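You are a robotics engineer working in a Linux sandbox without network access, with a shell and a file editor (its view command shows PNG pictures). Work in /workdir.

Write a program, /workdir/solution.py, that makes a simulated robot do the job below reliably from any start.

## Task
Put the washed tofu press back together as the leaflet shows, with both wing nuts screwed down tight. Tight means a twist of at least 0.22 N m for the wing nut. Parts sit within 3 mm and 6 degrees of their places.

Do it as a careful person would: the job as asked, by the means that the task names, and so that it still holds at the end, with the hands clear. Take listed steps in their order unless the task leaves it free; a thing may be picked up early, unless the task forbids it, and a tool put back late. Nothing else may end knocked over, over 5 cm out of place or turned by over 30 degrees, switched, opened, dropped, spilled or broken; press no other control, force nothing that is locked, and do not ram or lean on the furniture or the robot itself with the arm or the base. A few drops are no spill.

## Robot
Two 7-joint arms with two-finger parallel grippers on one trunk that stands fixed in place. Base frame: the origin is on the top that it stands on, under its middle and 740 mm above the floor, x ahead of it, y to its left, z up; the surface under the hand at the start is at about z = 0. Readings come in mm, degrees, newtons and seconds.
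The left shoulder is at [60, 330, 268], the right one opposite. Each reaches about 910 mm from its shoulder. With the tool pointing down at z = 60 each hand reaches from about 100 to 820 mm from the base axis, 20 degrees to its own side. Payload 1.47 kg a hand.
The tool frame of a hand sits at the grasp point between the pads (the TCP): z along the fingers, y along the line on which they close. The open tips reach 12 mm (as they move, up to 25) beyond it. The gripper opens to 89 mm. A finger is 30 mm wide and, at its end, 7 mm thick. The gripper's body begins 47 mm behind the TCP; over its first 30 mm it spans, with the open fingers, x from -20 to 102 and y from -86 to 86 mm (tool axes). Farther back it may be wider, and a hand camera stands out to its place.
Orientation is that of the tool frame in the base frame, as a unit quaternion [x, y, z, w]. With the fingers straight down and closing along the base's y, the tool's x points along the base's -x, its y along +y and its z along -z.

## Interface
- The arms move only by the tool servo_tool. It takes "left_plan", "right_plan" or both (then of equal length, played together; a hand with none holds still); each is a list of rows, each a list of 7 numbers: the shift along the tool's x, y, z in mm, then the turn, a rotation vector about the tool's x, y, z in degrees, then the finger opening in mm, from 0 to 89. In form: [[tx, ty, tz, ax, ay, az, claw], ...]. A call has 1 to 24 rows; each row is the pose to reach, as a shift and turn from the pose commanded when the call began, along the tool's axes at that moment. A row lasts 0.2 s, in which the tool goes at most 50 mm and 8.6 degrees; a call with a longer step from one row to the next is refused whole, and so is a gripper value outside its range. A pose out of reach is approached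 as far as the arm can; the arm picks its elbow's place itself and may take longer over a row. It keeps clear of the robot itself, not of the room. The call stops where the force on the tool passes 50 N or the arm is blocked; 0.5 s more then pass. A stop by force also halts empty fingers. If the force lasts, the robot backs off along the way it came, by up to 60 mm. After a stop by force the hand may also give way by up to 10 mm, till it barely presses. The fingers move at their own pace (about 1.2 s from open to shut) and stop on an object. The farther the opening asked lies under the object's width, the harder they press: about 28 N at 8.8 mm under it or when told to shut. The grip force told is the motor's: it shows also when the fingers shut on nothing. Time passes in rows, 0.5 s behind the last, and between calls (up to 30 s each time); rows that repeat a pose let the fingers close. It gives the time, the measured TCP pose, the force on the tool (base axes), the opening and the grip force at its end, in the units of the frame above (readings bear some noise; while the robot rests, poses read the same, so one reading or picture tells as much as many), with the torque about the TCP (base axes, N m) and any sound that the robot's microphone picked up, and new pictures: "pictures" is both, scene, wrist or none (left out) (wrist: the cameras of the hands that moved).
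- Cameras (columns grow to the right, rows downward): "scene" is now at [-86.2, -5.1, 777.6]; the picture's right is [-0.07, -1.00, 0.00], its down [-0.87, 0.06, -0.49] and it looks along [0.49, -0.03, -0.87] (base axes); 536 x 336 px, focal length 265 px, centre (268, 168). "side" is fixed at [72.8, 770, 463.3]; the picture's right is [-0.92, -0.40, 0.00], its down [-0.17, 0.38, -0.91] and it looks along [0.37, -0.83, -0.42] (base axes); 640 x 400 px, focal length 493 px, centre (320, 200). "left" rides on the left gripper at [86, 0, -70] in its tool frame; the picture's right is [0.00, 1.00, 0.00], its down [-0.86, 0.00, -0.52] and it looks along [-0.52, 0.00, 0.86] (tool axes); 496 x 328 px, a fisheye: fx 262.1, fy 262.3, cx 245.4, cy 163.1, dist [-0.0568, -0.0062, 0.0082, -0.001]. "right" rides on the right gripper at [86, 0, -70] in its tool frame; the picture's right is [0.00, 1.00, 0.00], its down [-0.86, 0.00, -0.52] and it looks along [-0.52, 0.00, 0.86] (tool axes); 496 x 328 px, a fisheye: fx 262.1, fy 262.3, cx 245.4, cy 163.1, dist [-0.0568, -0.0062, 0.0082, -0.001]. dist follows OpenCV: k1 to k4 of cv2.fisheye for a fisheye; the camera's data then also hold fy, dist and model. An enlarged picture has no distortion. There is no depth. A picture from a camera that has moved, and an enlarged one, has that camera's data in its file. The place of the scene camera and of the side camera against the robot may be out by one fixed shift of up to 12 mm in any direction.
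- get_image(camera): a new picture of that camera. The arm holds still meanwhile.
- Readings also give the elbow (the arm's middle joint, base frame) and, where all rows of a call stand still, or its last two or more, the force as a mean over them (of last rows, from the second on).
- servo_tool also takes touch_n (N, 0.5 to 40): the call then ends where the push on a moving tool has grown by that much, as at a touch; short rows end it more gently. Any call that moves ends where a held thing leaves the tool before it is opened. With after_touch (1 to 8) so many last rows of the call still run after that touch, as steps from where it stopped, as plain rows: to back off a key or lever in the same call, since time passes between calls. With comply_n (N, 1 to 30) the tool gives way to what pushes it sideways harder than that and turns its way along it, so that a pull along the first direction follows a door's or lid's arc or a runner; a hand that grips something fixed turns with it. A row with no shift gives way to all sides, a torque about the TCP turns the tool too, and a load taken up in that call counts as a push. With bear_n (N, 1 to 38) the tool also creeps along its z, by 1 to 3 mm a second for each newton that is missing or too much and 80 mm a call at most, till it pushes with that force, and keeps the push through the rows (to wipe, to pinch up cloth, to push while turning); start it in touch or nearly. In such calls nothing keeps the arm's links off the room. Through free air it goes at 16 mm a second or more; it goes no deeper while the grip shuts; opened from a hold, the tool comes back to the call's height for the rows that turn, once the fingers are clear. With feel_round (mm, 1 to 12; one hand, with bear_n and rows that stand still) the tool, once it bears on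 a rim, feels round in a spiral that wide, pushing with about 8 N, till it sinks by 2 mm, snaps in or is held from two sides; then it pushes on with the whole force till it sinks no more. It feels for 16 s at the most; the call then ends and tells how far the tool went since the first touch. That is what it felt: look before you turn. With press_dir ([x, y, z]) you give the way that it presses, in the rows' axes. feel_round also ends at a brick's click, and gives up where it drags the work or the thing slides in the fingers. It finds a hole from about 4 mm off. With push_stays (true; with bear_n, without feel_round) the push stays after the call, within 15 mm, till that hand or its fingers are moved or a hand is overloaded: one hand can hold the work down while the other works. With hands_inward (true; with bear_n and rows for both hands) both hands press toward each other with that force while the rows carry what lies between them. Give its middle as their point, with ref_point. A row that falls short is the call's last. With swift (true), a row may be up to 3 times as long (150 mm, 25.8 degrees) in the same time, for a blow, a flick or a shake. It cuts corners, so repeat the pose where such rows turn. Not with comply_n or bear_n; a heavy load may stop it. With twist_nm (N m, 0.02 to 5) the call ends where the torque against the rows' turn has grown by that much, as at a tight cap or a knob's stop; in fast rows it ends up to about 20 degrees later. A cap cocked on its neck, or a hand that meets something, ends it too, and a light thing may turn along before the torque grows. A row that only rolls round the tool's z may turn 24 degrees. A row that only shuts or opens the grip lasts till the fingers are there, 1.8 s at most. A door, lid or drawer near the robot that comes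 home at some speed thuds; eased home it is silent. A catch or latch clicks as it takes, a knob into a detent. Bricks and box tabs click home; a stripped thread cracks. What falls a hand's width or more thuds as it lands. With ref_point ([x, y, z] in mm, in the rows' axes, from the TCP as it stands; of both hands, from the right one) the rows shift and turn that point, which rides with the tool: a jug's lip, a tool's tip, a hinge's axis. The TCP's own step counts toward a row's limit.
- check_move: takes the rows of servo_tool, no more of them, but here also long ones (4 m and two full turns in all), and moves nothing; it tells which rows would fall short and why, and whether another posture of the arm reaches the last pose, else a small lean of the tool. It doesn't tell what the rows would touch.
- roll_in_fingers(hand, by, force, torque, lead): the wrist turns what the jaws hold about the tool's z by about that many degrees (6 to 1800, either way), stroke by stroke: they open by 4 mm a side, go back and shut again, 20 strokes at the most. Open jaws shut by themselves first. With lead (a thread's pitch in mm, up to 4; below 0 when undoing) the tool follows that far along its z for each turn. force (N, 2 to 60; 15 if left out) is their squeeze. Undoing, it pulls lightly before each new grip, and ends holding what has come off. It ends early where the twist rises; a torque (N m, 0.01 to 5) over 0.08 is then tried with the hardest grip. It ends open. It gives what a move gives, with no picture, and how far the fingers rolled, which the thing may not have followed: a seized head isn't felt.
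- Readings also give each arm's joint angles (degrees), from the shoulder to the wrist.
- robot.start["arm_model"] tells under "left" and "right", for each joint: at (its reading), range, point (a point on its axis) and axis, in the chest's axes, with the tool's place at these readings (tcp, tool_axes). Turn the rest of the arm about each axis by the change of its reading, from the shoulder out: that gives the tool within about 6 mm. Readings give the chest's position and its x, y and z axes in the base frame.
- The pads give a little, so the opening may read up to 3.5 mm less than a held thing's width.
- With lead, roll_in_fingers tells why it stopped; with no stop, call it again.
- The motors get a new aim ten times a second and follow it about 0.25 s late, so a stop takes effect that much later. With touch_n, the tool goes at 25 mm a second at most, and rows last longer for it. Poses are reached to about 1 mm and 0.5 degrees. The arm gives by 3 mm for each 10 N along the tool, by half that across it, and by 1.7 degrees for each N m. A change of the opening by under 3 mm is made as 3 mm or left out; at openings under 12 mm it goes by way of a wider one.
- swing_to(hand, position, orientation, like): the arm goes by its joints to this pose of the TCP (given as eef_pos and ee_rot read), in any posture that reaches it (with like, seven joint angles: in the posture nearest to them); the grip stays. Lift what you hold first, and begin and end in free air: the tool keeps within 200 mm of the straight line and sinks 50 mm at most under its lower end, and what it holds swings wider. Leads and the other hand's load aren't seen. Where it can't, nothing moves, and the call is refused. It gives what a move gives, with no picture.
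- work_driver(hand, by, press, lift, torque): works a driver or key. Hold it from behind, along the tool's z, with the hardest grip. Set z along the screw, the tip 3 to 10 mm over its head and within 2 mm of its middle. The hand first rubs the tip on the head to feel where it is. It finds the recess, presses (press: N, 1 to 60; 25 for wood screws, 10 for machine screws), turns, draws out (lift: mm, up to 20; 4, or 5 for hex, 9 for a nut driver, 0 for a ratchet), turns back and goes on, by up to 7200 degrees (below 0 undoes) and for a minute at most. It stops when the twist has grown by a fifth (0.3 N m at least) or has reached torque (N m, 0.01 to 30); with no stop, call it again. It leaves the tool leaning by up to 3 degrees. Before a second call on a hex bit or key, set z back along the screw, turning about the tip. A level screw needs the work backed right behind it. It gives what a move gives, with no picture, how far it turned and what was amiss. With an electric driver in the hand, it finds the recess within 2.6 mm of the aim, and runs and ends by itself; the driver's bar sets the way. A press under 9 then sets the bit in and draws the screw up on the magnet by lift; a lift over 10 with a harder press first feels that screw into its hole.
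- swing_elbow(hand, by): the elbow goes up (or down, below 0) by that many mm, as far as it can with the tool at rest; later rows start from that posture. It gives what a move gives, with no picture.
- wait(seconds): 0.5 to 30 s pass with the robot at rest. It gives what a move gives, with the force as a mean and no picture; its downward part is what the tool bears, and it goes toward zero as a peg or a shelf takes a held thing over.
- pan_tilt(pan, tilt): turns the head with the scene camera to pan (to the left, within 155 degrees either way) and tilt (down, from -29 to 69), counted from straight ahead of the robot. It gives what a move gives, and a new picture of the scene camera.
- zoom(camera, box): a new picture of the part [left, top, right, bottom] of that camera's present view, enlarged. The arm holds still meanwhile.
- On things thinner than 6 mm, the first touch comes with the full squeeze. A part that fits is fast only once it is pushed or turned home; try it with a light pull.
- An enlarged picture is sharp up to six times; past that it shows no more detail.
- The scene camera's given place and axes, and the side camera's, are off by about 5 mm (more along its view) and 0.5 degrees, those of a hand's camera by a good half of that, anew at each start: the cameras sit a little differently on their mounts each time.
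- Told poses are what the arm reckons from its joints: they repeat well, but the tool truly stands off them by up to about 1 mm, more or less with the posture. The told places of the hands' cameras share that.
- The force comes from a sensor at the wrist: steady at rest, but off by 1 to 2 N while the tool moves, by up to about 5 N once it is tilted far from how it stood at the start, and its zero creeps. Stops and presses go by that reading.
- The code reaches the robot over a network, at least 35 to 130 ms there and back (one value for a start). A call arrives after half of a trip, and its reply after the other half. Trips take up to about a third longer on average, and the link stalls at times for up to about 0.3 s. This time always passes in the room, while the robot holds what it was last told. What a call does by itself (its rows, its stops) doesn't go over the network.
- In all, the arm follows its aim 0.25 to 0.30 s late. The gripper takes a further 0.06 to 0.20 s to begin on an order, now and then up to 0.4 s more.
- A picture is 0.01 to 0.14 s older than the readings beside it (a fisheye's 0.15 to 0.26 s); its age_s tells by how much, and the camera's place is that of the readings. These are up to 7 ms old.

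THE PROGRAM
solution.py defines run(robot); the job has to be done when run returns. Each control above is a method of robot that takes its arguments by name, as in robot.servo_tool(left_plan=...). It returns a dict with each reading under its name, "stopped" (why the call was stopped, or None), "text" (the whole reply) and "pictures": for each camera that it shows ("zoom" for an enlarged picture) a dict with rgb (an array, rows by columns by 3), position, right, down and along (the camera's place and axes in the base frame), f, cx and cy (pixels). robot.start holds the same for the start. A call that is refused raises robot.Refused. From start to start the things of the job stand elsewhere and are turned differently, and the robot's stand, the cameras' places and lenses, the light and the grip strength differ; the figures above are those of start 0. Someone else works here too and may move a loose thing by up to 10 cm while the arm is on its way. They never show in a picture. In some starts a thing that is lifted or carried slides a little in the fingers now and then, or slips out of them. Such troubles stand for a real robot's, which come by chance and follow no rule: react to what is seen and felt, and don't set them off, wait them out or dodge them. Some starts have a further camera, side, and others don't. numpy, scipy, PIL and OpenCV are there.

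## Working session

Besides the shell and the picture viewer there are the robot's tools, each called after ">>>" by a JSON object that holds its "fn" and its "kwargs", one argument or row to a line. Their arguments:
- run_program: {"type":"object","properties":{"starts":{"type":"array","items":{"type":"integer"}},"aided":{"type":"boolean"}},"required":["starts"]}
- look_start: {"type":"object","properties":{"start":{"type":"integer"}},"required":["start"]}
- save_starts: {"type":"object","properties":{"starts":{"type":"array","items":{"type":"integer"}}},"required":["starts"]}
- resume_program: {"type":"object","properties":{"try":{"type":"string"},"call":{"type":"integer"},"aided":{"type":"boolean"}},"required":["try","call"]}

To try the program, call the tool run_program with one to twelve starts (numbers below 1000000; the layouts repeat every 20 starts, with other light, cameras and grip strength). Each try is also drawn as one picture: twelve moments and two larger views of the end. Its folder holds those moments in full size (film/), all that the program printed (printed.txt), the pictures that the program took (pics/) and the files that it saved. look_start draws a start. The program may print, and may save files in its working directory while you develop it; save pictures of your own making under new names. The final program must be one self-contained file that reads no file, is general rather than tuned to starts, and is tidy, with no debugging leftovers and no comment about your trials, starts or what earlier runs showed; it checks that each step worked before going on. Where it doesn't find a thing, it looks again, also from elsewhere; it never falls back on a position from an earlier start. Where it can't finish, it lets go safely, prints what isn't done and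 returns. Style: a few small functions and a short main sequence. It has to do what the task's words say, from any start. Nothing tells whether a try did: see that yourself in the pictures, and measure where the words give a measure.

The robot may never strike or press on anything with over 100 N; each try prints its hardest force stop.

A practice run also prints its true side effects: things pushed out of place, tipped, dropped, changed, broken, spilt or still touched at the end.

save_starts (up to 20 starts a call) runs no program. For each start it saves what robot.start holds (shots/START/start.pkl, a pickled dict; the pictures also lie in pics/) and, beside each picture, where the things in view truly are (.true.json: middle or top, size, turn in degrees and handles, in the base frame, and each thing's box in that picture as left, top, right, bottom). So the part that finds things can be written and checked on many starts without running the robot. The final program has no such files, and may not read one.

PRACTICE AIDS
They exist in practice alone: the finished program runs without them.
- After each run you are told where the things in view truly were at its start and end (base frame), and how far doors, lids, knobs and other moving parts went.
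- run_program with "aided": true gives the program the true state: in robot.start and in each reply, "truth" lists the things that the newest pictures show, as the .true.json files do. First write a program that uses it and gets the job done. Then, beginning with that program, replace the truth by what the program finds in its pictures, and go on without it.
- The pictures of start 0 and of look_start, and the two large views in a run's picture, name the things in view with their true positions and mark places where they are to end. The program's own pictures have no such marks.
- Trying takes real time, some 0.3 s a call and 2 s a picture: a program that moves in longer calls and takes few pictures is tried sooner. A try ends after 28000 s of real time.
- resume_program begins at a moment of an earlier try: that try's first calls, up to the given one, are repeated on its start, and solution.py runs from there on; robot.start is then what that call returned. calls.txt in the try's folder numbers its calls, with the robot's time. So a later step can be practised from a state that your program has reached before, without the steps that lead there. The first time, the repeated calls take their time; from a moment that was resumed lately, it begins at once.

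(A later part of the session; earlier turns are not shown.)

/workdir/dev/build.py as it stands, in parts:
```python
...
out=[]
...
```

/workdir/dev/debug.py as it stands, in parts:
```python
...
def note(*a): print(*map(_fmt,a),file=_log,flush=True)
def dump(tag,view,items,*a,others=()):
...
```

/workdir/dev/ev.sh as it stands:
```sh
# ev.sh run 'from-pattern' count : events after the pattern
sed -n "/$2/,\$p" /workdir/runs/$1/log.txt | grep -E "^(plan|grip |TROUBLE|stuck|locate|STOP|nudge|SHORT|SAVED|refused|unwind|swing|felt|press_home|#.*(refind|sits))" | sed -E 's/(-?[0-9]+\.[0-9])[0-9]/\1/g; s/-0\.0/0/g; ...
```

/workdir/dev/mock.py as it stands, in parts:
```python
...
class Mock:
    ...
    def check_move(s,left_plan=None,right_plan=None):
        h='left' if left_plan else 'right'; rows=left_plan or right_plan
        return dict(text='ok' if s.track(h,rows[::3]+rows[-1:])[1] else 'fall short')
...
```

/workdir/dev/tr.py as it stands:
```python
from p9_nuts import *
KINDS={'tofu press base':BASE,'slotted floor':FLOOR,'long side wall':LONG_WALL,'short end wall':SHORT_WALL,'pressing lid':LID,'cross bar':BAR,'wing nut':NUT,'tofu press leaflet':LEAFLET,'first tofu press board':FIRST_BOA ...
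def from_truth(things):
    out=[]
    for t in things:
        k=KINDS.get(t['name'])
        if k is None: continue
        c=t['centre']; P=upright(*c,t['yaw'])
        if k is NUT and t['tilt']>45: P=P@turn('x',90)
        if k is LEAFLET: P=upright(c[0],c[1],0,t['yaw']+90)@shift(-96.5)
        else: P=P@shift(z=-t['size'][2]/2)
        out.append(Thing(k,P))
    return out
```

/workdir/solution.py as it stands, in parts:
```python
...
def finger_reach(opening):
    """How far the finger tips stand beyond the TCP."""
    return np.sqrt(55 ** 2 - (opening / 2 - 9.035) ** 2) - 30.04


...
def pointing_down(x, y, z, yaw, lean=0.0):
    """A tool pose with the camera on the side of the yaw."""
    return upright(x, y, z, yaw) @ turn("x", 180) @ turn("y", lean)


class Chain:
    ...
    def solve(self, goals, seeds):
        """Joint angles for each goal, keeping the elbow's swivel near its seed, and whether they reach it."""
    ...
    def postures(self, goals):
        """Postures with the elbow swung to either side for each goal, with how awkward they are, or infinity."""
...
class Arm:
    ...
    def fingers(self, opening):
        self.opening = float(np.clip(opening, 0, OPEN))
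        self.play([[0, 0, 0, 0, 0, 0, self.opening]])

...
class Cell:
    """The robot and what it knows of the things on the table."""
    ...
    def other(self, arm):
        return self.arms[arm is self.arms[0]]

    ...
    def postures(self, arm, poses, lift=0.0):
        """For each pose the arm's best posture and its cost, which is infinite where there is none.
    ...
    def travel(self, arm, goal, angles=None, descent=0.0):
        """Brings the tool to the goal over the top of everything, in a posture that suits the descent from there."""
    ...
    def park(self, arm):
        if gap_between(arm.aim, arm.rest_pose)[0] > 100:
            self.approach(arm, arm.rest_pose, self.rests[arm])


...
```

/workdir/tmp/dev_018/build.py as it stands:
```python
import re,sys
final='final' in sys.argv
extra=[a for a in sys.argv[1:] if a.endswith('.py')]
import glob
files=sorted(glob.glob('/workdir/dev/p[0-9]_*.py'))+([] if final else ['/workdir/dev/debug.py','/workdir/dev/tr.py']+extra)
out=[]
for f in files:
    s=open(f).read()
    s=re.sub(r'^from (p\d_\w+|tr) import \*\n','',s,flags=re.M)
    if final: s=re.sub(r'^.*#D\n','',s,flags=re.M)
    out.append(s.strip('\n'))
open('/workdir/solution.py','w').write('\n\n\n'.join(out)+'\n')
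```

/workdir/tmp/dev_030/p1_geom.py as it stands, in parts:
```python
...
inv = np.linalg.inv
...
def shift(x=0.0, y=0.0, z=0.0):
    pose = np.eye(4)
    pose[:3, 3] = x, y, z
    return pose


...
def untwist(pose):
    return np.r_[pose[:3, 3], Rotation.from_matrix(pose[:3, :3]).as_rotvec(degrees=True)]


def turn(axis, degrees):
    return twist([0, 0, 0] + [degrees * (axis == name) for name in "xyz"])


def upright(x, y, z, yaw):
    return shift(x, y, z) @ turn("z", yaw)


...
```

```bash
cd /workdir; ls runs | tail -14; grep -n "SAVED" runs/030_start22/log.txt; W=110 bash dev/ev.sh 030_start22 'SAVED.*cross' 70
```

```text
028_start5
029_start15
030_start20
030_start22
030_start24
030_start26
030_start29
030_start31
030_start33
030_start35
030_start38
030_start39
030_start41
030_start43
80:SAVED state1 slotted floor t 271.90
106:SAVED state2 long wall t 333.30
126:SAVED state3 long wall t 384.10
150:SAVED state4 short wall t 433.80
170:SAVED state5 short wall t 486.00
202:SAVED state6 lid t 570.00
217:SAVED state7 cross bar t 613.70
SAVED state7 cross bar t 613.7
plan nut left 21.1 [0 20 6.5 41 41 -83] True
#103 refind nut 0.7
plan nut left 21.1 [0.0 20 7.0 42 42 -83] True
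grip 42.8
STOP t 645.2 stopped in row 2 : the held thing left the tool
TROUBLE the nut slipped out
locate nut 0.7 [57 237 18.2] -149.9 122.6
plan nut right 24.0 [4.2 18.2 -1.3 39 2.7 -60] True
refused the right arm can't get down there
plan nut left 28.8 [5.1 17.6 -2.3 35 -4.1 -63] True
refused the left arm can't get down there
plan nut right 33.9 [4.2 18.2 -1.3 39 2.7 -60] True
refused the right arm can't get down there
TROUBLE the nut lies where it can be neither taken nor pushed
unwind right [347 55 212]
locate nut 0.8 [57 237 17.5] -149.7 122.3
TROUBLE the nut lies where it can be neither taken nor pushed
unwind right [347 55 212]
locate nut 0.8 [56 237 17.1] -149.4 122.4
TROUBLE the nut lies where it can be neither taken nor pushed
unwind right [347 55 212]
locate nut 0.7 [57 237 18.2] -149.8 122.6
locate nut 0.7 [57 237 17.7] -149.8 122.7
unwind right [189 190 306]
locate nut 0.7 [55 236 17.6] -150.3 122.4
locate nut 0.7 [55 236 17.1] -150.3 122.3
unwind right [128 116 306]
locate nut 0.7 [55 236 17.2] -150.4 122.3
locate nut 0.7 [51 244 4.0] 35.3 32.1
plan nut left 33.7 [-0.6 4.5 26 -104 135 -6.6] True
refused the left arm can't get down there
nudge nut 43.1 left [54 238 14.1]
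nudge nut 49.8 left [54 238 14.1]
nudge nut 49.7 left [80 254 14.1]
#117 refind nut 0.0
locate nut 0.0
locate nut 0.6 [120 266 12.5] -130.5 82.7
locate nut 0.7 [121 270 16.4] -131.0 97.9
TROUBLE the nut lies where it can be neither taken nor pushed
locate nut 0.0
locate nut 0.6 [123 265 17.2] -131.9 76.7
plan nut right 24.0 [0 18.7 11.2 52 52 -79] True
refused out of reach
plan nut left 28.8 [0.0 18.5 11.1 52 52 -79] True
refused out of reach
plan nut right 34.3 [0.0 18.5 11.1 52 52 -79] True
refused out of reach
nudge nut 13.4 right [115 273 19.2]
SHORT right 11.5 1.4 [66 26 12.4 112 51 31 81] t: 999.4
SHORT right 11.3 1.1 [58 33 4.5 95 44 49 78] t: 1000.9
SHORT right 90.9 0.2 [68 29 13.5 118 62 26 69] t: 1008.4
nudge nut 15.8 left [115 273 19.2]
SHORT left 92.6 0.2 [7.4 -28 55 170 28 69 -14.5] t: 1031.0
nudge nut 24.0 right [115 273 19.2]
SHORT right 92.3 0.4 [67 29 14.6 118 62 25 69] t: 1054.1
nudge nut 25.9 left [115 273 19.2]
SHORT left 91.3 0.2 [7.0 -28 55 171 28 68 -14.8] t: 1077.1
nudge nut 34.0 right [115 273 19.2]
SHORT right 94.8 0.3 [67 28 14.9 118 63 25 69] t: 1099.9
nudge nut 35.9 left [115 273 19.2]
SHORT left 92.4 0.3 [7.2 -28 55 171 28 69 -14.8] t: 1121.3
nudge nut 44.1 right [115 273 19.2]
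SHORT right 92.8 0.5 [67 29 15.0 118 62 25 69] t: 1143.1
nudge nut 46.0 left [115 273 19.2]
SHORT left 92.7 0.1 [7.6 -28 55 171 28 69 -14.5] t: 1167.1
nudge nut 54.1 right [115 273 19.2]
SHORT right 93.5 0.2 [67 29 14.3 118 63 26 68] t: 1189.6
nudge nut 56.0 left [115 273 19.2]
SHORT left 92.2 0.3 [7.1 -28 55 170 28 69 -14.5] t: 1213.4
```

```bash
cd /workdir; sed -n 217,232p runs/030_start22/log.txt | cut -c1-220; ls runs/030_start22 | head -30; ls runs/030_start22/film; grep -n "wing" runs/030_start22/printed.txt | head -5; cat dev/scene.py
```

```text
SAVED state7 cross bar t 613.70
plan wing nut left 21.17 [-0.00 20 6.53 41 41 -83] [78 -11.80 0.03 171 8.61 57 5.24] True
#103 refind wing nut 0.77 [-3.31 -0.46 1.71 -1.39 -0.18 -0.12]
plan wing nut left 21.15 [0.00 20 7.02 42 42 -83] [78 -12.26 0.02 171 8.00 57 4.88] True
down None [0.16 -1.04 1.27]
grip 42.80 [-0.10 0.10 0.60]
STOP t 645.20 stopped in row 2 (left hand): the held thing left the tool; the commanded pose is now the measured one
TROUBLE the wing nut slipped out
#104 base 0.37 [-0.24 -0.07 -0.15 -0.03 0.09 -0.01]
locate wing nut 0.77 [57 237 18.21] -149.98 122.60
#105 pick_out
plan wing nut right 24.08 [4.29 18.23 -1.39 39 2.75 -60] [44 39 45 119 -89 22 -106] True
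refused the right arm can't get down there
plan wing nut left 28.81 [5.10 17.63 -2.33 35 -4.18 -63] [96 -17.33 0.00 173 0.43 60 0.30] True
refused the left arm can't get down there
plan wing nut right 33.98 [4.29 18.23 -1.39 39 2.75 -60] [44 39 45 119 -89 22 -106] True
calls.txt
d001.pkl
d001.png
d002.pkl
d002.png
d003.pkl
d003.png
d004.pkl
d004.png
d005.pkl
d005.png
d006.pkl
d006.png
d007.pkl
d007.png
d008.pkl
d008.png
d009.pkl
d009.png
d010.pkl
d010.png
d011.pkl
d011.png
d012.pkl
d012.png
d013.pkl
d013.png
d014.pkl
d014.png
d015.pkl
00_0s.png
01_50s.png
02_150s.png
03_244s.png
04_382s.png
05_589s.png
06_907s.png
07_1118s.png
08_1383s.png
09_1708s.png
10_2101s.png
11_2572s.png
3:That didn't work: the wing nut slipped out.
4:That didn't work: the wing nut lies where it can be neither taken nor pushed.
5:That didn't work: the wing nut lies where it can be neither taken nor pushed.
6:That didn't work: the wing nut lies where it can be neither taken nor pushed.
7:That didn't work: the wing nut lies where it can be neither taken nor pushed.
"""scene(run, n): a Cell in the state of dump n (planning only)."""
import sys,pickle,os,time
sys.argv=sys.argv[:1]
exec(open('/workdir/dev/mock.py').read().split("if __name__=='__main__':")[0])
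byname={k.name:k for k in KINDS.values()}
def scene(run,n):
    global N
    N=int(run.split('start')[1])%20
    m=Mock(N); cell=Cell(m); m.setup(cell)
    d=pickle.load(open('/workdir/runs/%s/d%03d.pkl'%(run,n),'rb'))
    out=[]
    for name,p in d['items']+d['others']:
        t=next(u for u in cell.things if u.kind.name==name and u.pose is None); t.pose=p; out.append(t)
    for a in cell.arms: cell.park(a)
    return cell,out[0]
```

```bash
cd /workdir; python3 mont.py tmp/m1.png 3 1.0 runs/030_start22/film/00_0s.png runs/030_start22/d103.png runs/030_start22/d105.png 2>/dev/null || python3 dev/mont.py tmp/m1.png 3 1.0 runs/030_start22/film/00_0s.png runs/030_start22/d103.png runs/030_start22/d105.png; cat dev/mont.py; grep -n -i "nut" shots/2/*.true.json | head; ls shots/2
```

```text
import sys, cv2, numpy as np
def mont(files, out, cols=2, scale=1.0):
    ims=[cv2.imread(f) if isinstance(f,str) else f for f in files]
    ims=[cv2.resize(i,None,fx=scale,fy=scale,interpolation=cv2.INTER_CUBIC if scale>1 else cv2.INTER_AREA) for i in ims]
    h=max(i.shape[0] for i in ims); w=max(i.shape[1] for i in ims)
    rows=(len(ims)+cols-1)//cols
    M=np.zeros((rows*h,cols*w,3),np.uint8)
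    for k,i in enumerate(ims):
        M[(k//cols)*h:(k//cols)*h+i.shape[0],(k%cols)*w:(k%cols)*w+i.shape[1]]=i
    cv2.imwrite(out,M)
if __name__=='__main__':
    mont(sys.argv[4:],sys.argv[1],int(sys.argv[2]),float(sys.argv[3]))
pics
start.pklgrep: shots/2/*.true.json: No such file or directory
```

View /workdir/tmp/m1.png

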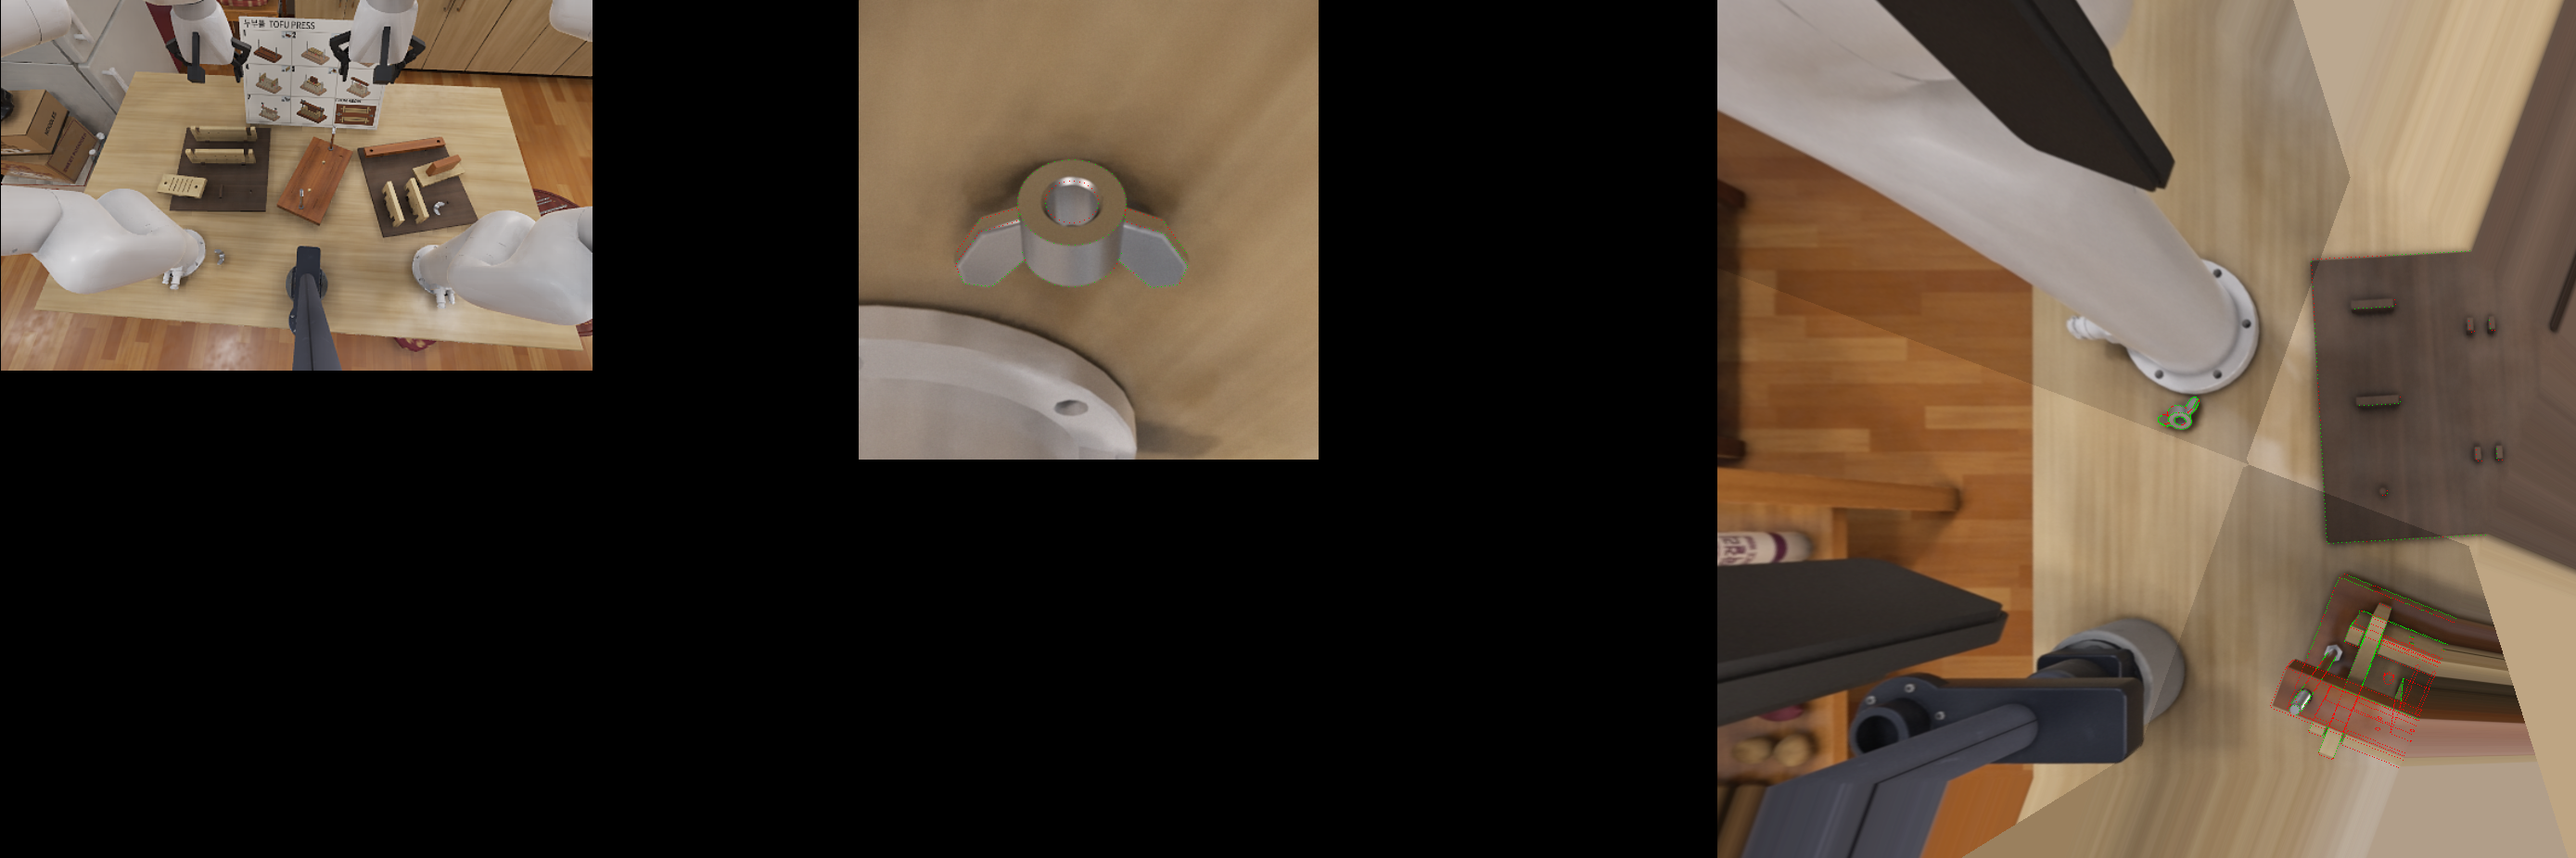

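```bash
cd /workdir; grep -nE "^(nudge|SHORT|refused|plan wing)" runs/030_start22/log.txt | sed -n 6,34p | cut -c1-260; grep -c . runs/030_start22/calls.txt; tail -3 runs/030_start22/calls.txt | cut -c1-300; grep -n "fall" runs/030_start22/calls.txt | head -3
```

```text
231:refused the left arm can't get down there
232:plan wing nut right 33.98 [4.29 18.23 -1.39 39 2.75 -60] [44 39 45 119 -89 22 -106] True
233:refused the right arm can't get down there
261:plan wing nut left 33.70 [-0.60 4.59 26 -104 135 -6.61] [84 -13.92 0.01 173 4.82 57 2.97] True
262:refused the left arm can't get down there
263:nudge wing nut 43.17 left [54 238 14.15] [31 -23] 36.00 [82 -19.16 45 173 11.56 58 -15.59]
264:nudge wing nut 49.86 left [54 238 14.15] [34 19.85] 36.00 [82 -12.33 0.05 170 15.60 57 9.83]
265:nudge wing nut 49.76 left [80 254 14.15] [98 13.93] 36.00 [49 -19.80 45 172 19.92 61 -9.92]
280:plan wing nut right 24.04 [-0.00 18.78 11.24 52 52 -79] [79 34 0.09 110 66 32 68] True
281:refused out of reach
282:plan wing nut left 28.82 [0.00 18.52 11.18 52 52 -79] [104 -44 -75 172 -41 74 34] True
283:refused out of reach
284:plan wing nut right 34.35 [0.00 18.52 11.18 52 52 -79] [79 34 0.09 110 66 32 68] True
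285:refused out of reach
286:nudge wing nut 13.46 right [115 273 19.29] [135 132] 36.00 [80 28 0.17 117 69 30 65]
287:SHORT right 11.53 1.43 [66 26 12.40 112 51 31 81] t: 999.4
293:SHORT right 11.38 1.11 [58 33 4.50 95 44 49 78] t: 1000.9
299:SHORT right 90.90 0.27 [68 29 13.50 118 62 26 69] t: 1008.4
305:nudge wing nut 15.89 left [115 273 19.29] [135 132] 36.00 [15.70 -24 45 171 23 66 -9.91]
306:SHORT left 92.67 0.29 [7.40 -28 55 170 28 69 -14.50] t: 1031.0
312:nudge wing nut 24.02 right [115 273 19.29] [135 132] 36.00 [80 28 0.17 117 69 30 65]
313:SHORT right 92.31 0.48 [67 29 14.60 118 62 25 69] t: 1054.1
319:nudge wing nut 25.93 left [115 273 19.29] [135 132] 36.00 [15.70 -24 45 171 23 66 -9.91]
320:SHORT left 91.32 0.22 [7.00 -28 55 171 28 68 -14.80] t: 1077.1
326:nudge wing nut 34.06 right [115 273 19.29] [135 132] 36.00 [80 28 0.17 117 69 30 65]
327:SHORT right 94.82 0.34 [67 28 14.90 118 63 25 69] t: 1099.9
333:nudge wing nut 35.97 left [115 273 19.29] [135 132] 36.00 [15.70 -24 45 171 23 66 -9.91]
334:SHORT left 92.46 0.36 [7.20 -28 55 171 28 69 -14.80] t: 1121.3
340:nudge wing nut 44.10 right [115 273 19.29] [135 132] 36.00 [80 28 0.17 117 69 30 65]
1539
1537 2566.3 s check_move
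1538 2567.8 s servo_tool
1539 2572.3 s swing_to
```

```bash
cd /workdir; cat dev/mock.py; cat dev/p2_shapes.py | sed -n 1,200p
```

```text
"""Kinematic stand-in for the robot, perception replaced by the truth: tests the planning only."""
import pickle,sys,json,time,types,subprocess,os,traceback
subprocess.run(['python3','/workdir/dev/build.py','out=/workdir/tmp/mock_sol%d.py'%os.getpid()+''])
os.makedirs('/workdir/tmp/mock',exist_ok=True); os.chdir('/workdir/tmp/mock')
exec(open('/workdir/tmp/mock_sol%d.py'%os.getpid()).read())
VERB='v' in sys.argv
_print=print
def print(*a,**k):
    if not str(a[0]).startswith(('That didn','The press is','While')): _print(*a,**k)
LOG=[]
def note(*a):
    LOG.append(' '.join(map(_fmt,a)))
    if VERB: print(LOG[-1][:200])
def save(*a): pass
class Mock:
    class Refused(Exception): pass
    def __init__(s,n):
        s.start=pickle.load(open('/workdir/shots/%d/start.pkl'%n,'rb'))
        s.r={k:v for k,v in s.start.items()}
        s.calls=0; s.chains={}; s.pose={}; s.cell=None; s.worst=99
    def setup(s,cell):
        s.cell=cell
        for a in cell.arms:
            s.chains[a.name]=a.chain; s.set(a.name,a.pose,a.angles)
    def set(s,h,pose,angles):
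        s.pose[h]=pose; s.r[h+'_eef_pos']=pose[:3,3].tolist(); s.r[h+'_ee_rot']=Rotation.from_matrix(pose[:3,:3]).as_quat().tolist(); s.r[h+'_joint angles']=list(angles)
    def reply(s,stopped=None):
        s.calls+=1; return dict(s.r,stopped=stopped,text='')
    def track(s,h,rows):
        q=np.array(s.r[h+'_joint angles']); out=[]
        for row in rows:
            g=s.pose[h]@twist(row[:6]); a,ok=s.chains[h].solve(g[None],q[None])
            if not ok[0]: return out,False
            q=a[0]; out.append((g,q,row[6]))
        return out,True
    def servo_tool(s,left_plan=None,right_plan=None,**o):
        h='left' if left_plan else 'right'; rows=left_plan or right_plan
        assert 1<=len(rows)<=24
        d=np.diff(np.vstack([np.zeros(7),rows]),axis=0)
        assert (norm(d[:,:3],axis=1)<=50).all() and ((norm(d[:,3:6],axis=1)<=8.6)|(norm(d[:,3:5],axis=1)<1e-6)&(abs(d[:,5])<=24)).all(),d
        assert all(0<=r[6]<=89 for r in rows)
        arm=[a for a in s.cell.arms if a.name==h][0]
        out,ok=s.track(h,rows[::max(1,len(rows)//3)][:-1]+rows[-1:]) if len(rows)>1 else s.track(h,rows)
        if out: s.set(h,*out[-1][:2]); s.r[h+'_finger_gap']=max(out[-1][2],arm.width if arm.held else 0)
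        if not ok: note('MOCK short',h,np.array(s.r[h+'_joint angles']),[f.name for f in traceback.extract_stack()[-6:-2]])
        return s.reply(None)
    def check_move(s,left_plan=None,right_plan=None):
        h='left' if left_plan else 'right'; rows=left_plan or right_plan
        return dict(text='ok' if s.track(h,rows[::3]+rows[-1:])[1] else 'fall short')
    def swing_to(s,hand,position,orientation,like):
        g=shift(*position); g[:3,:3]=Rotation.from_quat(orientation).as_matrix(); s.set(hand,g,like); return s.reply()
    def wait(s,seconds): return s.reply()
def look(self,points,settle=True):
    if self.held: self.held.pose=self.load_pose
    return types.SimpleNamespace(tool=self.pose)
Arm.look=look
TRUE={}
def survey(cell):
    cell.robot.setup(cell)
    T=from_truth(json.load(open('/workdir/shots/%d/pics/000_scene.true.json'%N))['things'])
    for f in ('left','right','side'):
        p='/workdir/shots/%d/pics/000_%s.true.json'%(N,f)
        if os.path.exists(p):
            T+=[t for t in from_truth(json.load(open(p))['things']) if all(gap_between(t.pose,u.pose)[0]>1 for u in T)]
    for t in T:
        next(u for u in cell.things if u.kind is t.kind and u.pose is None).pose=t.pose
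    miss=[u.kind.name for u in cell.things if u.pose is None]
    if miss: note('MISSING',miss)
    for u in cell.things:
        if u.pose is None and u.kind is NUT: u.pose=upright(250,-170,9,30)@turn('x',90)@shift(z=-11)
    for arm in cell.arms: cell.park(arm)
    for arm in cell.arms:
        n=sum(face(cell,arm,cell.base.pose[:3,3],310,sl) for sl in (((-110, 0), (-90, 10), (-130, 20)), ((0, 20), (30, 30), (-30, 30)),((110, 0), (90, 10), (130, 20)), ((0, -15), (40, -15), (-40, -15), (0, 0))))
        if n<4: note('CAL',arm.name,n)
    for spot in np.array(LOOKOUTS[1::-1]):
        if face_anyhow(cell,np.array([*spot,0.]),440) is None: note('NOLOOK',spot)
    if HOOK: HOOK(cell)
HOOK=None
def refind(cell,arm,thing): pass
def seek(cell,thing): thing.pose=thing.sought_at[-1]
def measure_hold(cell,arm,view): arm.held.pose=arm.load_pose
def measure_base(cell,arm,view): return True
def sits(cell,arm,thing,seat):
    arm.fingers(OPEN); arm.go(raised(arm.aim,45)); return True
def grip(arm,thing,grasp):
    arm.held,arm.hold,arm.width=thing,inv(arm.pose)@thing.pose,grasp.width; arm.fingers(grasp.width-grasp.slack-10); return True
def measure_nut(cell,arm,nut): nut.seat=inv(cell.base.pose)@nut.pose
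_rel=release_nut
def release_nut(cell,arm,nut,degrees):
    _rel(cell,arm,nut,degrees); nut.pose=raised(nut.pose,max(-3.5,BAR_TOP-nut.pose[2,3]))
def run_down(cell,nut,down_to,f=run_down): f(cell,nut,BAR_TOP)
def tighten(cell,nut,torque):
    arm=nut.turned_by; fork(cell,arm,nut,sweep(cell,arm,nut.pose)[1]); release_nut(cell,arm,nut,5)
_lay=lay_down
def lay_down(cell,arm,target):
    t=arm.held; _lay(cell,arm,target); t.pose=target
    note('laid',t.kind.name,target[:3,3],tilt_of(target))
if __name__=='__main__':
  for N in [int(a) for a in sys.argv[1:] if a.isdigit()]:
    t0=time.process_time(); LOG.clear(); m=Mock(N); run(m)
    plans=[l.split() for l in LOG if l.startswith('plan')]
    pl=[re.match(r'plan (.*) (left|right) ([\d.]+)',l).groups() for l in LOG if l.startswith('plan')]
    print(N,'cpu %d calls %d'%(time.process_time()-t0,m.calls),' '.join('%s:%s%d'%(n[:2]+n[-1],h[0],float(c)) for n,h,c in pl[1::2]),flush=True)
    for l in list(dict.fromkeys(LOG)):
        if l.split()[0] in ('TROUBLE','MOCK','CAL','NOLOOK','MISSING','refused','nudge'): print('    ',l[:150])
from p1_geom import *
# ---------------------------------------------------------------- the press, its surroundings and the hand
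# Each part has its origin in the middle of its underside and its length along x.

PLATE_TOP, STUD_X, STUD_TOP, OVER_STUDS, BAR_TOP = 23.7, 104.0, 136.0, 150.0, 118.0
HUB_RADIUS, HUB_HEIGHT = 9.0, 11.3
WING = [(9, 3.2), (15.9, 6.2), (21.3, 15.4), (20.4, 21.0), (15.3, 22.1), (7.65, 12.8)]
SIDES = (-1, 1)
STUD_AXES = box_corners((-STUD_X, STUD_X), [0], np.linspace(30, STUD_TOP, 12))


class Kind(Shape):
    """A shape with a name, the poses in which it looks the same, the ways it can lie, and faces to take it by."""

    def __init__(self, name, spacing=2.0):
        super().__init__(spacing)
        self.name, self.twins, self.pinches = name, [np.eye(4), turn("z", 180)], []
        self.rests = [np.eye(4)]

    def grounded(self, attitude):
        """The pose in that attitude with the middle over the origin and the lowest corner at its level."""
        x, y, _ = apply(attitude, self.middle)
        return shift(-x, -y, -apply(attitude, self.corners)[:, 2].min()) @ attitude

    def settled(self, pose):
        """The pose tipped into the nearest of the ways in which the thing can lie."""
        up = max((pose[:3, :3] @ (rest @ twin)[2, :3] for rest in self.rests for twin in self.twins), key=lambda way: way[2])
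        righting = unit(np.cross(up, (0, 0, 1))) * np.degrees(np.arccos(min(1, up[2])))
        return (shift(*apply(pose, self.middle)[:2], apply(pose, self.corners)[:, 2].min())
                @ self.grounded(twist([0, 0, 0, *righting]) @ pose))

    def twofold(self, attitude):
        """Whether the thing looks the same after half a turn on the table."""
        return any((attitude @ twin @ inv(attitude))[2, 2] > 0.99 for twin in self.twins[1:])

    def leanings(self):
        """Ways in which it can lie against other things."""
        tilts = [("x", 22), ("x", 45), ("x", 68), ("y", 18), ("y", 38)]
        return [self.grounded(turn(axis, side * angle) @ rest) for rest in self.rests for axis, angle in tilts
                for side in ((1,) if self.twofold(rest) else SIDES) if angle < 60 or len(self.rests) == 1]

    def allow_rest(self, attitude):
        self.rests.append(self.grounded(attitude))

    def allow_flip(self, height):
        self.twins += [twin @ shift(z=height) @ turn("x", 180) for twin in self.twins]

    def pinch(self, frame, width, half_x, half_z, dislike=0):
        """Two faces that lie the width apart along the frame's y."""
        self.pinches.append((frame, width, half_x, half_z, dislike))


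def make_base():
    base = Kind("base")
    base.block(124.7, 64.8, 0, PLATE_TOP)
    for side in SIDES:
        base.loop(rectangle(0, side * 37, PLATE_TOP, 95.7, 6.65))
        base.rod(side * STUD_X, 4, PLATE_TOP + 8, STUD_TOP - 1)
        base.loop(circle((side * STUD_X, 0, STUD_TOP), 3.2, 12))
        base.solid(np.vstack([circle((side * STUD_X, 0, z), 8, 6) for z in (PLATE_TOP, PLATE_TOP + 6)]))
        base.rod(side * 50, 4.1, PLATE_TOP + 1, PLATE_TOP + 8)
        base.loop(circle((side * 50, 0, PLATE_TOP + 7.7), 4.1, 12))
    return base


def make_floor():
    floor = Kind("slotted floor")
    floor.block(69, 29, 0, 12)
    for z in (0, 12):
        for side in SIDES:
            floor.loop(circle((side * 50, 0, z), 4.6, 16))
        for x in range(-30, 31, 15):
            floor.loop(rectangle(x, 0, z, 1.4, 20.8))
    floor.allow_flip(12)
    floor.pinch(shift(z=6), 58, 69, 6)
    return floor


def make_wall(name, half, height, notch, holes, notches_up):
    """notch is its inner side, its outer side and its depth; the mouth is bevelled."""
    wall = Kind(name)
    inner, outer, depth = notch
    mouth, root, back, bevel = (height, height - depth, 0, height - 2) if notches_up else (0, depth, height, 2)
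    outline = [(inner - 2, mouth), (inner, bevel), (inner, root), (outer, root), (outer, bevel), (outer + 2, mouth),
               (half, mouth), (half, back)]
    outline += [(-x, z) for x, z in outline[::-1]]
    for y in (-6, 6):
        wall.loop([(x, y, z) for x, z in outline])
        for (x, z), side in itertools.product(holes, SIDES):
            wall.loop(circle((side * x, y, z), 1.95, 8, (0, 2)))
    for x, z in outline:
        wall.edge((x, -6, z), (x, 6, z))
    ear = [(outer, back)] + outline[4:8]
    for piece in ([(x, z) for x in (-half, half) for z in (back, root)], ear, [(-x, z) for x, z in ear],
                  [(side * x, z) for side in SIDES for x, z in [(inner, back)] + outline[:2]]):
        wall.solid([(x, y, z) for x, z in piece for y in (-6, 6)])
    wall.allow_rest(turn("x", 90))
    wall.pinch(shift(z=height / 2), 12, inner - 2 if notches_up else half, height / 2)
    wall.pinch(shift(z=height / 2) @ turn("x", 90), height, inner - 2 if notches_up else half, 6)
    return wall


def make_lid():
    lid = Kind("lid")
    lid.block(69, 30, 0, 12)
    lid.block(39.3, 9.55, 12, 65.5)
    lid.allow_rest(turn("x", 110.5))
    lid.pinch(shift(z=39), 20, 38, 27)
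    lid.pinch(shift(z=39) @ turn("z", 90), 80, 10, 27, 4)
    return lid


def make_bar():
    bar = Kind("cross bar")
    bar.block(122, 14, 0, 16)
    for side, z in itertools.product(SIDES, (0, 16)):
        bar.loop(circle((side * STUD_X, 0, z), 5, 16))
    bar.allow_flip(16)
    bar.allow_rest(turn("x", 90))
    bar.pinch(shift(z=8), 28, 122, 8)
    bar.pinch(shift(z=8) @ turn("x", 90), 16, 122, 14, 2)
    return bar


def make_nut():
    nut = Kind("wing nut", 0.8)
    nut.rod(0, HUB_RADIUS, 0, HUB_HEIGHT)
    for z in (0, HUB_HEIGHT):
        nut.loop(circle((0, 0, z), HUB_RADIUS, 48))
        nut.loop(circle((0, 0, z), 4.4, 32))
    for side in SIDES:
        faces = [[(side * x, y, z) for x, z in WING] for y in (-1.4, 1.4)]
        for face in faces:
            for a, b in zip(face, face[1:]):
                nut.edge(a, b)
        nut.solid(faces[0] + faces[1])
    for tilt, roll in ((90, -18), (90, 18), (126, 0)):
        nut.allow_rest(turn("x", tilt) @ turn("z", roll))
    return nut


def make_board(name, studs):
    """A drying board with its cleats, rails and pins, each given as x, y, half length and half width."""
    board = Kind(name, 4.0)
    board.block(135, 142.5, 0, 8)
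    for x, y, half_x, half_y in studs:
        board.loop(rectangle(x, y, 17, half_x, half_y))
        board.solid(box_corners((x - half_x, x + half_x), (y - half_y, y + half_y), (8, 18)))
    board.twins = [np.eye(4)]
    return board


def make_leaflet():
    """The leaflet leans back from its lower edge, which runs along y."""
    leaflet = Kind("leaflet", 6.0)
    face = [(0, -210, 2), (0, 210, 2), (153, 210, 267), (153, -210, 267)]
    leaflet.loop(face)
    leaflet.solid(face + rectangle(96, 0, 0, 97, 210))
    leaflet.twins = [np.eye(4)]
    return leaflet


BASE, FLOOR, LID, BAR, NUT, LEAFLET = make_base(), make_floor(), make_lid(), make_bar(), make_nut(), make_leaflet()
LONG_WALL = make_wall("long wall", 95, 60, (69.7, 82.3, 30), [(x, z) for x in (15, 45) for z in (24, 42)], True)
SHORT_WALL = make_wall("short wall", 56, 55, (30.65, 43.4, 25.9), [(14, 19.3), (14, 37.4)], False)
FIRST_BOARD = make_board("first board", [(x, y + d, 6, 3) for x in (-60, 60) for y in (15, 95) for d in (-9.5, 9.5)]
                         + [(-85, -85, 4, 20), (5, -85, 4, 20), (90, -85, 3, 3)])
SECOND_BOARD = make_board("second board", [(x + d, y, 3, 6) for x in (-95, -30) for y in (-83, -47) for d in (-9.5, 9.5)]
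                          + [(-70, 112, 4, 14), (70, 112, 4, 14), (70, -70, 3, 3)])
BOARDS, PARTS = (FIRST_BOARD, SECOND_BOARD), (FLOOR, LONG_WALL, SHORT_WALL, LID, BAR, NUT)


def finger_reach(opening):
    """How far the finger tips stand beyond the TCP."""
    return np.sqrt(55 ** 2 - (opening / 2 - 9.035) ** 2) - 30.04


@functools.lru_cache(None)
def hand_shape(opening, whole=True):
    """The gripper in its tool frame; without the whole, only what its own camera can see."""
    hand, half, tip = Shape(), opening / 2, finger_reach(opening)
    for side in SIDES:
        for levels in (((0, 7), (12, 7)), ((12, 9), (22, 13), (38, 13)), ((38, 20), (70, 42), (95, 44))):
            hand.solid(np.vstack([box_corners((-15, 15), (side * half, side * (half + thick)), [tip - back])
                                  for back, thick in levels]))
    hand.solid(rectangle(0, 0, -47, 24, 50) + rectangle(0, 0, -85, 36, 55) + rectangle(0, 0, -150, 41, 51))
    if whole:
        hand.solid(box_corners((-61, -30), (-20, 20), (-128, -77)))
        hand.solid(np.vstack([box_corners((70, 113), (-17, 17), (-105, -62)), box_corners([35], (-17, 17), (-150, -115))]))
        hand.solid(np.vstack([circle((0, 0, z), radius, 12) for z, radius in ((-150, 45), (-170, 60), (-260, 50))]))
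    return hand
```

```bash
cd /workdir; sed -n 286,312p runs/030_start22/log.txt | cut -c1-240; cat tmp/t21.py | head -30; ls tmp/*.py | tr '\n' ' '
```

```text
nudge wing nut 13.46 right [115 273 19.29] [135 132] 36.00 [80 28 0.17 117 69 30 65]
SHORT right 11.53 1.43 [66 26 12.40 112 51 31 81] t: 999.4
left_eef_pos: [0.0, 729.7, 240.0]
left_ee_rot: [0.866, 0.499, 0.0, -0.001]
left_force: [-0.3, -0.7, -0.3]
left_mean force: [-0.39, -0.54, -0.33]
left_w
SHORT right 11.38 1.11 [58 33 4.50 95 44 49 78] t: 1000.9
left_eef_pos: [0.0, 729.7, 240.0]
left_ee_rot: [0.866, 0.499, 0.0, -0.001]
left_force: [-0.4, -0.5, -0.3]
left_wrist_torque: [0.08, -0.02, 0.0]
left_f
SHORT right 90.90 0.27 [68 29 13.50 118 62 26 69] t: 1008.4
left_eef_pos: [0.0, 729.7, 240.0]
left_ee_rot: [0.866, 0.499, 0.0, -0.001]
left_force: [-0.3, -0.5, -0.4]
left_wrist_torque: [0.08, 0.0, 0.0]
left_fin
nudge wing nut 15.89 left [115 273 19.29] [135 132] 36.00 [15.70 -24 45 171 23 66 -9.91]
SHORT left 92.67 0.29 [7.40 -28 55 170 28 69 -14.50] t: 1031.0
left_eef_pos: [102.7, 240.5, 47.7]
left_ee_rot: [0.875, -0.369, -0.287, -0.12]
left_force: [-0.2, -0.4, -0.1]
left_wrist_torque: [0.06, 0.01, -0.04]
l
nudge wing nut 24.02 right [115 273 19.29] [135 132] 36.00 [80 28 0.17 117 69 30 65]
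import sys,pickle; sys.path.insert(0,'/workdir/dev')
from p9_nuts import *
import p4_detect
from tr import KINDS
byname={k.name:k for k in KINDS.values()}
np.set_printoptions(precision=1,suppress=True)
feet=np.array([(0,0),(60,330),(60,-330)])
def load(run,n):
    d=pickle.load(open('/workdir/runs/%s/d%03d.pkl'%(run,n),'rb'))
    P=d['pose']; v=View(dict(position=P[:3,3],right=P[:3,0],down=P[:3,1],along=P[:3,2],f=d['f'],cx=d['centre'][0]+.5,cy=d['centre'][1]+.5,rgb=d['rgb']))
    v.told=d['told']; v.tool=d['told']@inv(MOUNT); v.blockers=[(robot_body(feet,0),np.eye(4))]
    if d['gap'] is not None: v.blockers+=[(hand_shape(round(d['gap']),False),v.tool)]
    return v,[(byname.get(a),b) for a,b in d['items']],[(byname[a],b) for a,b in d['others']]
if __name__=='__main__':
  for n in (113,115,120,123):
    v,items,others=load('028_start2',n); pose=items[0][1]
    print(n,[(k.name,p[:3,3],len(v.visible_edges(NUT,pose,[(k,p)])[0])) for k,p in others if k is NUT or len(v.visible_edges(NUT,pose,[(k,p)])[0])<250])
    oth=[o for o in others if o[0] is not NUT]
    s=examine(NUT,upright(61.5,217,9,-156)@turn('x',90),v,(2,2,2,6,6,6),oth); print('  truth',s.merit,s.pose[:3,3],tilt_of(s.pose))
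    p4_detect.DBG=n==120
    s=locate(NUT,v,square(pose[:3,3],50),oth); print('  locate',s.merit,s.pose[:3,3],tilt_of(s.pose))
tmp/e1.py tmp/e2.py tmp/e3.py tmp/mock_sol2651.py tmp/mock_sol2652.py tmp/o.py tmp/sol_018.py tmp/t21.py tmp/t22.py tmp/t23.py tmp/t24.py # NOTES (tofu press)
[Dec 29 ~00:00] run 022 (8 starts, 60 min): 4 ok. Failures: flipped-wrist swings near feet, lid check too strict, base spun by fork pulses in tightening. resume_program replays diverge on long histories.
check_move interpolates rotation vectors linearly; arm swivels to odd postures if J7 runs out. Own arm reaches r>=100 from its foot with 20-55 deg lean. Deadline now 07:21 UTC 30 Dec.
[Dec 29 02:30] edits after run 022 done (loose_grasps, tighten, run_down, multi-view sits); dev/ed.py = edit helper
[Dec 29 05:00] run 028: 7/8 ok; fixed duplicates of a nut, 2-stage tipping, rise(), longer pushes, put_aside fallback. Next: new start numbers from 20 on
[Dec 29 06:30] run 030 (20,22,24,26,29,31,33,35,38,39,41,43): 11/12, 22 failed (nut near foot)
```

```bash
cd /workdir; cat dev/build.py; ls dev/x*.py | tr '\n' ' '; ls -t dev/x*.py | head -1 | xargs cat | head -50
```

```text
import re,sys
final='final' in sys.argv
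dest=([a[4:] for a in sys.argv if a.startswith('out=')]+['/workdir/solution.py'])[0]
extra=[a for a in sys.argv[1:] if a.endswith('.py') and not a.startswith('out=')]
import glob
files=sorted(glob.glob('/workdir/dev/p[0-9]_*.py'))+([] if final else ['/workdir/dev/debug.py','/workdir/dev/tr.py']+extra)
out=[]
for f in files:
    s=open(f).read()
    s=re.sub(r'^from (p\d_\w+|tr) import \*\n','',s,flags=re.M)
    if final: s=re.sub(r'^.*#D\n','',s,flags=re.M)
    out.append(s.strip('\n'))
open(dest,'w').write('\n\n\n'.join(out)+'\n')
dev/x0.py dev/x1.py dev/x2.py dev/x3.py dev/x4.py dev/x5.py dev/x6.py dev/x7.py dev/x8.py def run(robot):
    cell=Cell(robot); L,R=cell.arms
    cell.park(R)
    P=shift(168.8,319.7,43.4); P[:3,:3]=Rotation.from_quat([0.948,-0.065,-0.31,-0.02]).as_matrix()
    q=np.array([4.3,-14.3,2.5,169,0,61,-1.3])
    cell.travel(L,raised(P,50),q); note(L.angles)
    L.go(P); note(L.angles)
    def ask(tag):
        for mv in ((0,0,18),(0,0,36),(0,0,70),(20,0,36),(40,0,70)):
            rows=np.array(L.rows_to(shift(*mv)@L.aim,18,8)[0]).tolist()
            note(tag,mv,robot.check_move(left_plan=rows)['text'][:260].replace('\n',' '))
    ask('open'); L.fingers(7); ask('shut')
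    ok=L.line(raised(P,36)); note(ok,L.angles,L.pose[:3,3],L.reply['text'][-300:])
    ok=L.line(raised(P,70)); note(ok,L.angles,L.pose[:3,3])
```

```bash
cd /workdir; cat > dev/x9.py <<'E'
def run(robot):
    cell=Cell(robot); L,R=cell.arms
    foot=np.array([60,330.]); shown=set()
    for arm in (R,L):
        cell.park(cell.other(arm))
        for bearing in (-60,):
          for lean,yawoff in ((0,0),(0,90),(20,0),(36,0),(48,0),(36,90),(36,45)):
            way=np.array([np.cos(np.radians(bearing)),np.sin(np.radians(bearing))])
            def pose(r,ztip,op):
                t=upright(*(foot+r*way),ztip,bearing)@turn('y',lean)@pointing_down(0,0,0,yawoff)
                return t@shift(z=-finger_reach(op))
            P=pose(210,130,0)
            (q,),(c,)=cell.postures(arm,[pose(120,10,0)])
            if c==np.inf: note(arm.name,bearing,lean,yawoff,'no posture'); continue
            q=arm.chain.solve(P[None],q[None])[0][0]
            try: cell.travel(arm,P,q)
            except Trouble as e: note(arm.name,bearing,lean,yawoff,'no way',e); continue
            for op in (0,32,55):
                arm.fingers(op); out=[]
                for z in (3,15,30,50,70,100,140):
                    rs=np.arange(150,58,-4)
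                    rows=[[*untwist(inv(arm.aim)@pose(r,z,op)),op] for r in rs]
                    text=robot.check_move(**{arm.name+'_plan':np.array(rows).tolist()})['text']
                    key=re.sub(r'[\d.]+','',text)[:150]
                    if key not in shown and len(shown)<8: shown.add(key); note('TEXT',text[:500].replace('\n',' '))
                    out.append(text)
                import pickle
                with open('res.pkl','ab') as f: pickle.dump((arm.name,bearing,lean,yawoff,op,out),f)
E
grep -n "^import\|^from" dev/p1_geom.py dev/debug.py; sed -i '1i import re' dev/x9.py; cd dev; python3 build.py x9.py; cd ..; ls -la solution.py
```

```text
dev/p1_geom.py:1:import collections
dev/p1_geom.py:2:import contextlib
dev/p1_geom.py:3:import functools
dev/p1_geom.py:4:import itertools
dev/p1_geom.py:6:import cv2
dev/p1_geom.py:7:import numpy as np
dev/p1_geom.py:8:from scipy.optimize import least_squares
dev/p1_geom.py:9:from scipy.spatial import ConvexHull
dev/p1_geom.py:10:from scipy.spatial.transform import Rotation
dev/debug.py:1:import pickle, sys
dev/debug.py:26:import re
-rw-r--r-- 1 agent agent 115572 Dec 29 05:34 solution.py
```

>>> {"fn": "run_program", "kwargs": {
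  "starts": [0]
}}

```text
start 0: the program ran to its end; ended at 118 s after 259 calls; force stops 0; side effects: none; picture: runs/031_start0/film.png
truly, at the start (base frame, mm): tofu press base middle [351.0, -34.0, 68.0], turned 34.0 degrees; slotted floor middle [187.0, 252.0, 11.0], turned 85.0 degrees; long side wall middle [363.0, 275.0, 38.0], turned -92.0 degrees; short end wall middle [292.0, -261.0, 36.0], turned 0.0 degrees; long side wall middle [443.0, 272.0, 38.0], turned -92.0 degrees; short end wall middle [292.0, -326.0, 36.0], turned 0.0 degrees; pressing lid middle [382.0, -452.0, 41.0], turned -103.0 degrees; cross bar middle [484.0, -462.0, 20.0], turned 77.0 degrees; wing nut middle [172.0, 116.0, 9.0], turned 171.0 degrees; wing nut middle [246.0, -458.0, 17.0], turned 178.0 degrees; tofu press leaflet middle [622.0, -40.0, 133.0], turned -90.0 degrees; second tofu press board middle [357.0, -357.0, 9.0], turned -90.0 degrees; first tofu press board middle [348.0, 276.0, 9.0], turned -92.0 degrees
truly, at the end (base frame, mm): tofu press base middle [221.0, -99.0, 68.0], turned 84.0 degrees; slotted floor middle [187.0, 252.0, 11.0], turned 85.0 degrees; long side wall middle [363.0, 275.0, 38.0], turned -92.0 degrees; short end wall middle [290.0, -281.0, 36.0], turned 2.0 degrees; long side wall middle [443.0, 272.0, 38.0], turned -92.0 degrees; short end wall middle [292.0, -341.0, 36.0], turned 2.0 degrees; pressing lid middle [385.0, -458.0, 41.0], turned -101.0 degrees; cross bar middle [490.0, -470.0, 20.0], turned 75.0 degrees; wing nut middle [172.0, 116.0, 9.0], turned 171.0 degrees; wing nut middle [249.0, -468.0, 17.0], turned 179.0 degrees; first tofu press board middle [348.0, 276.0, 9.0], turned -92.0 degrees
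```

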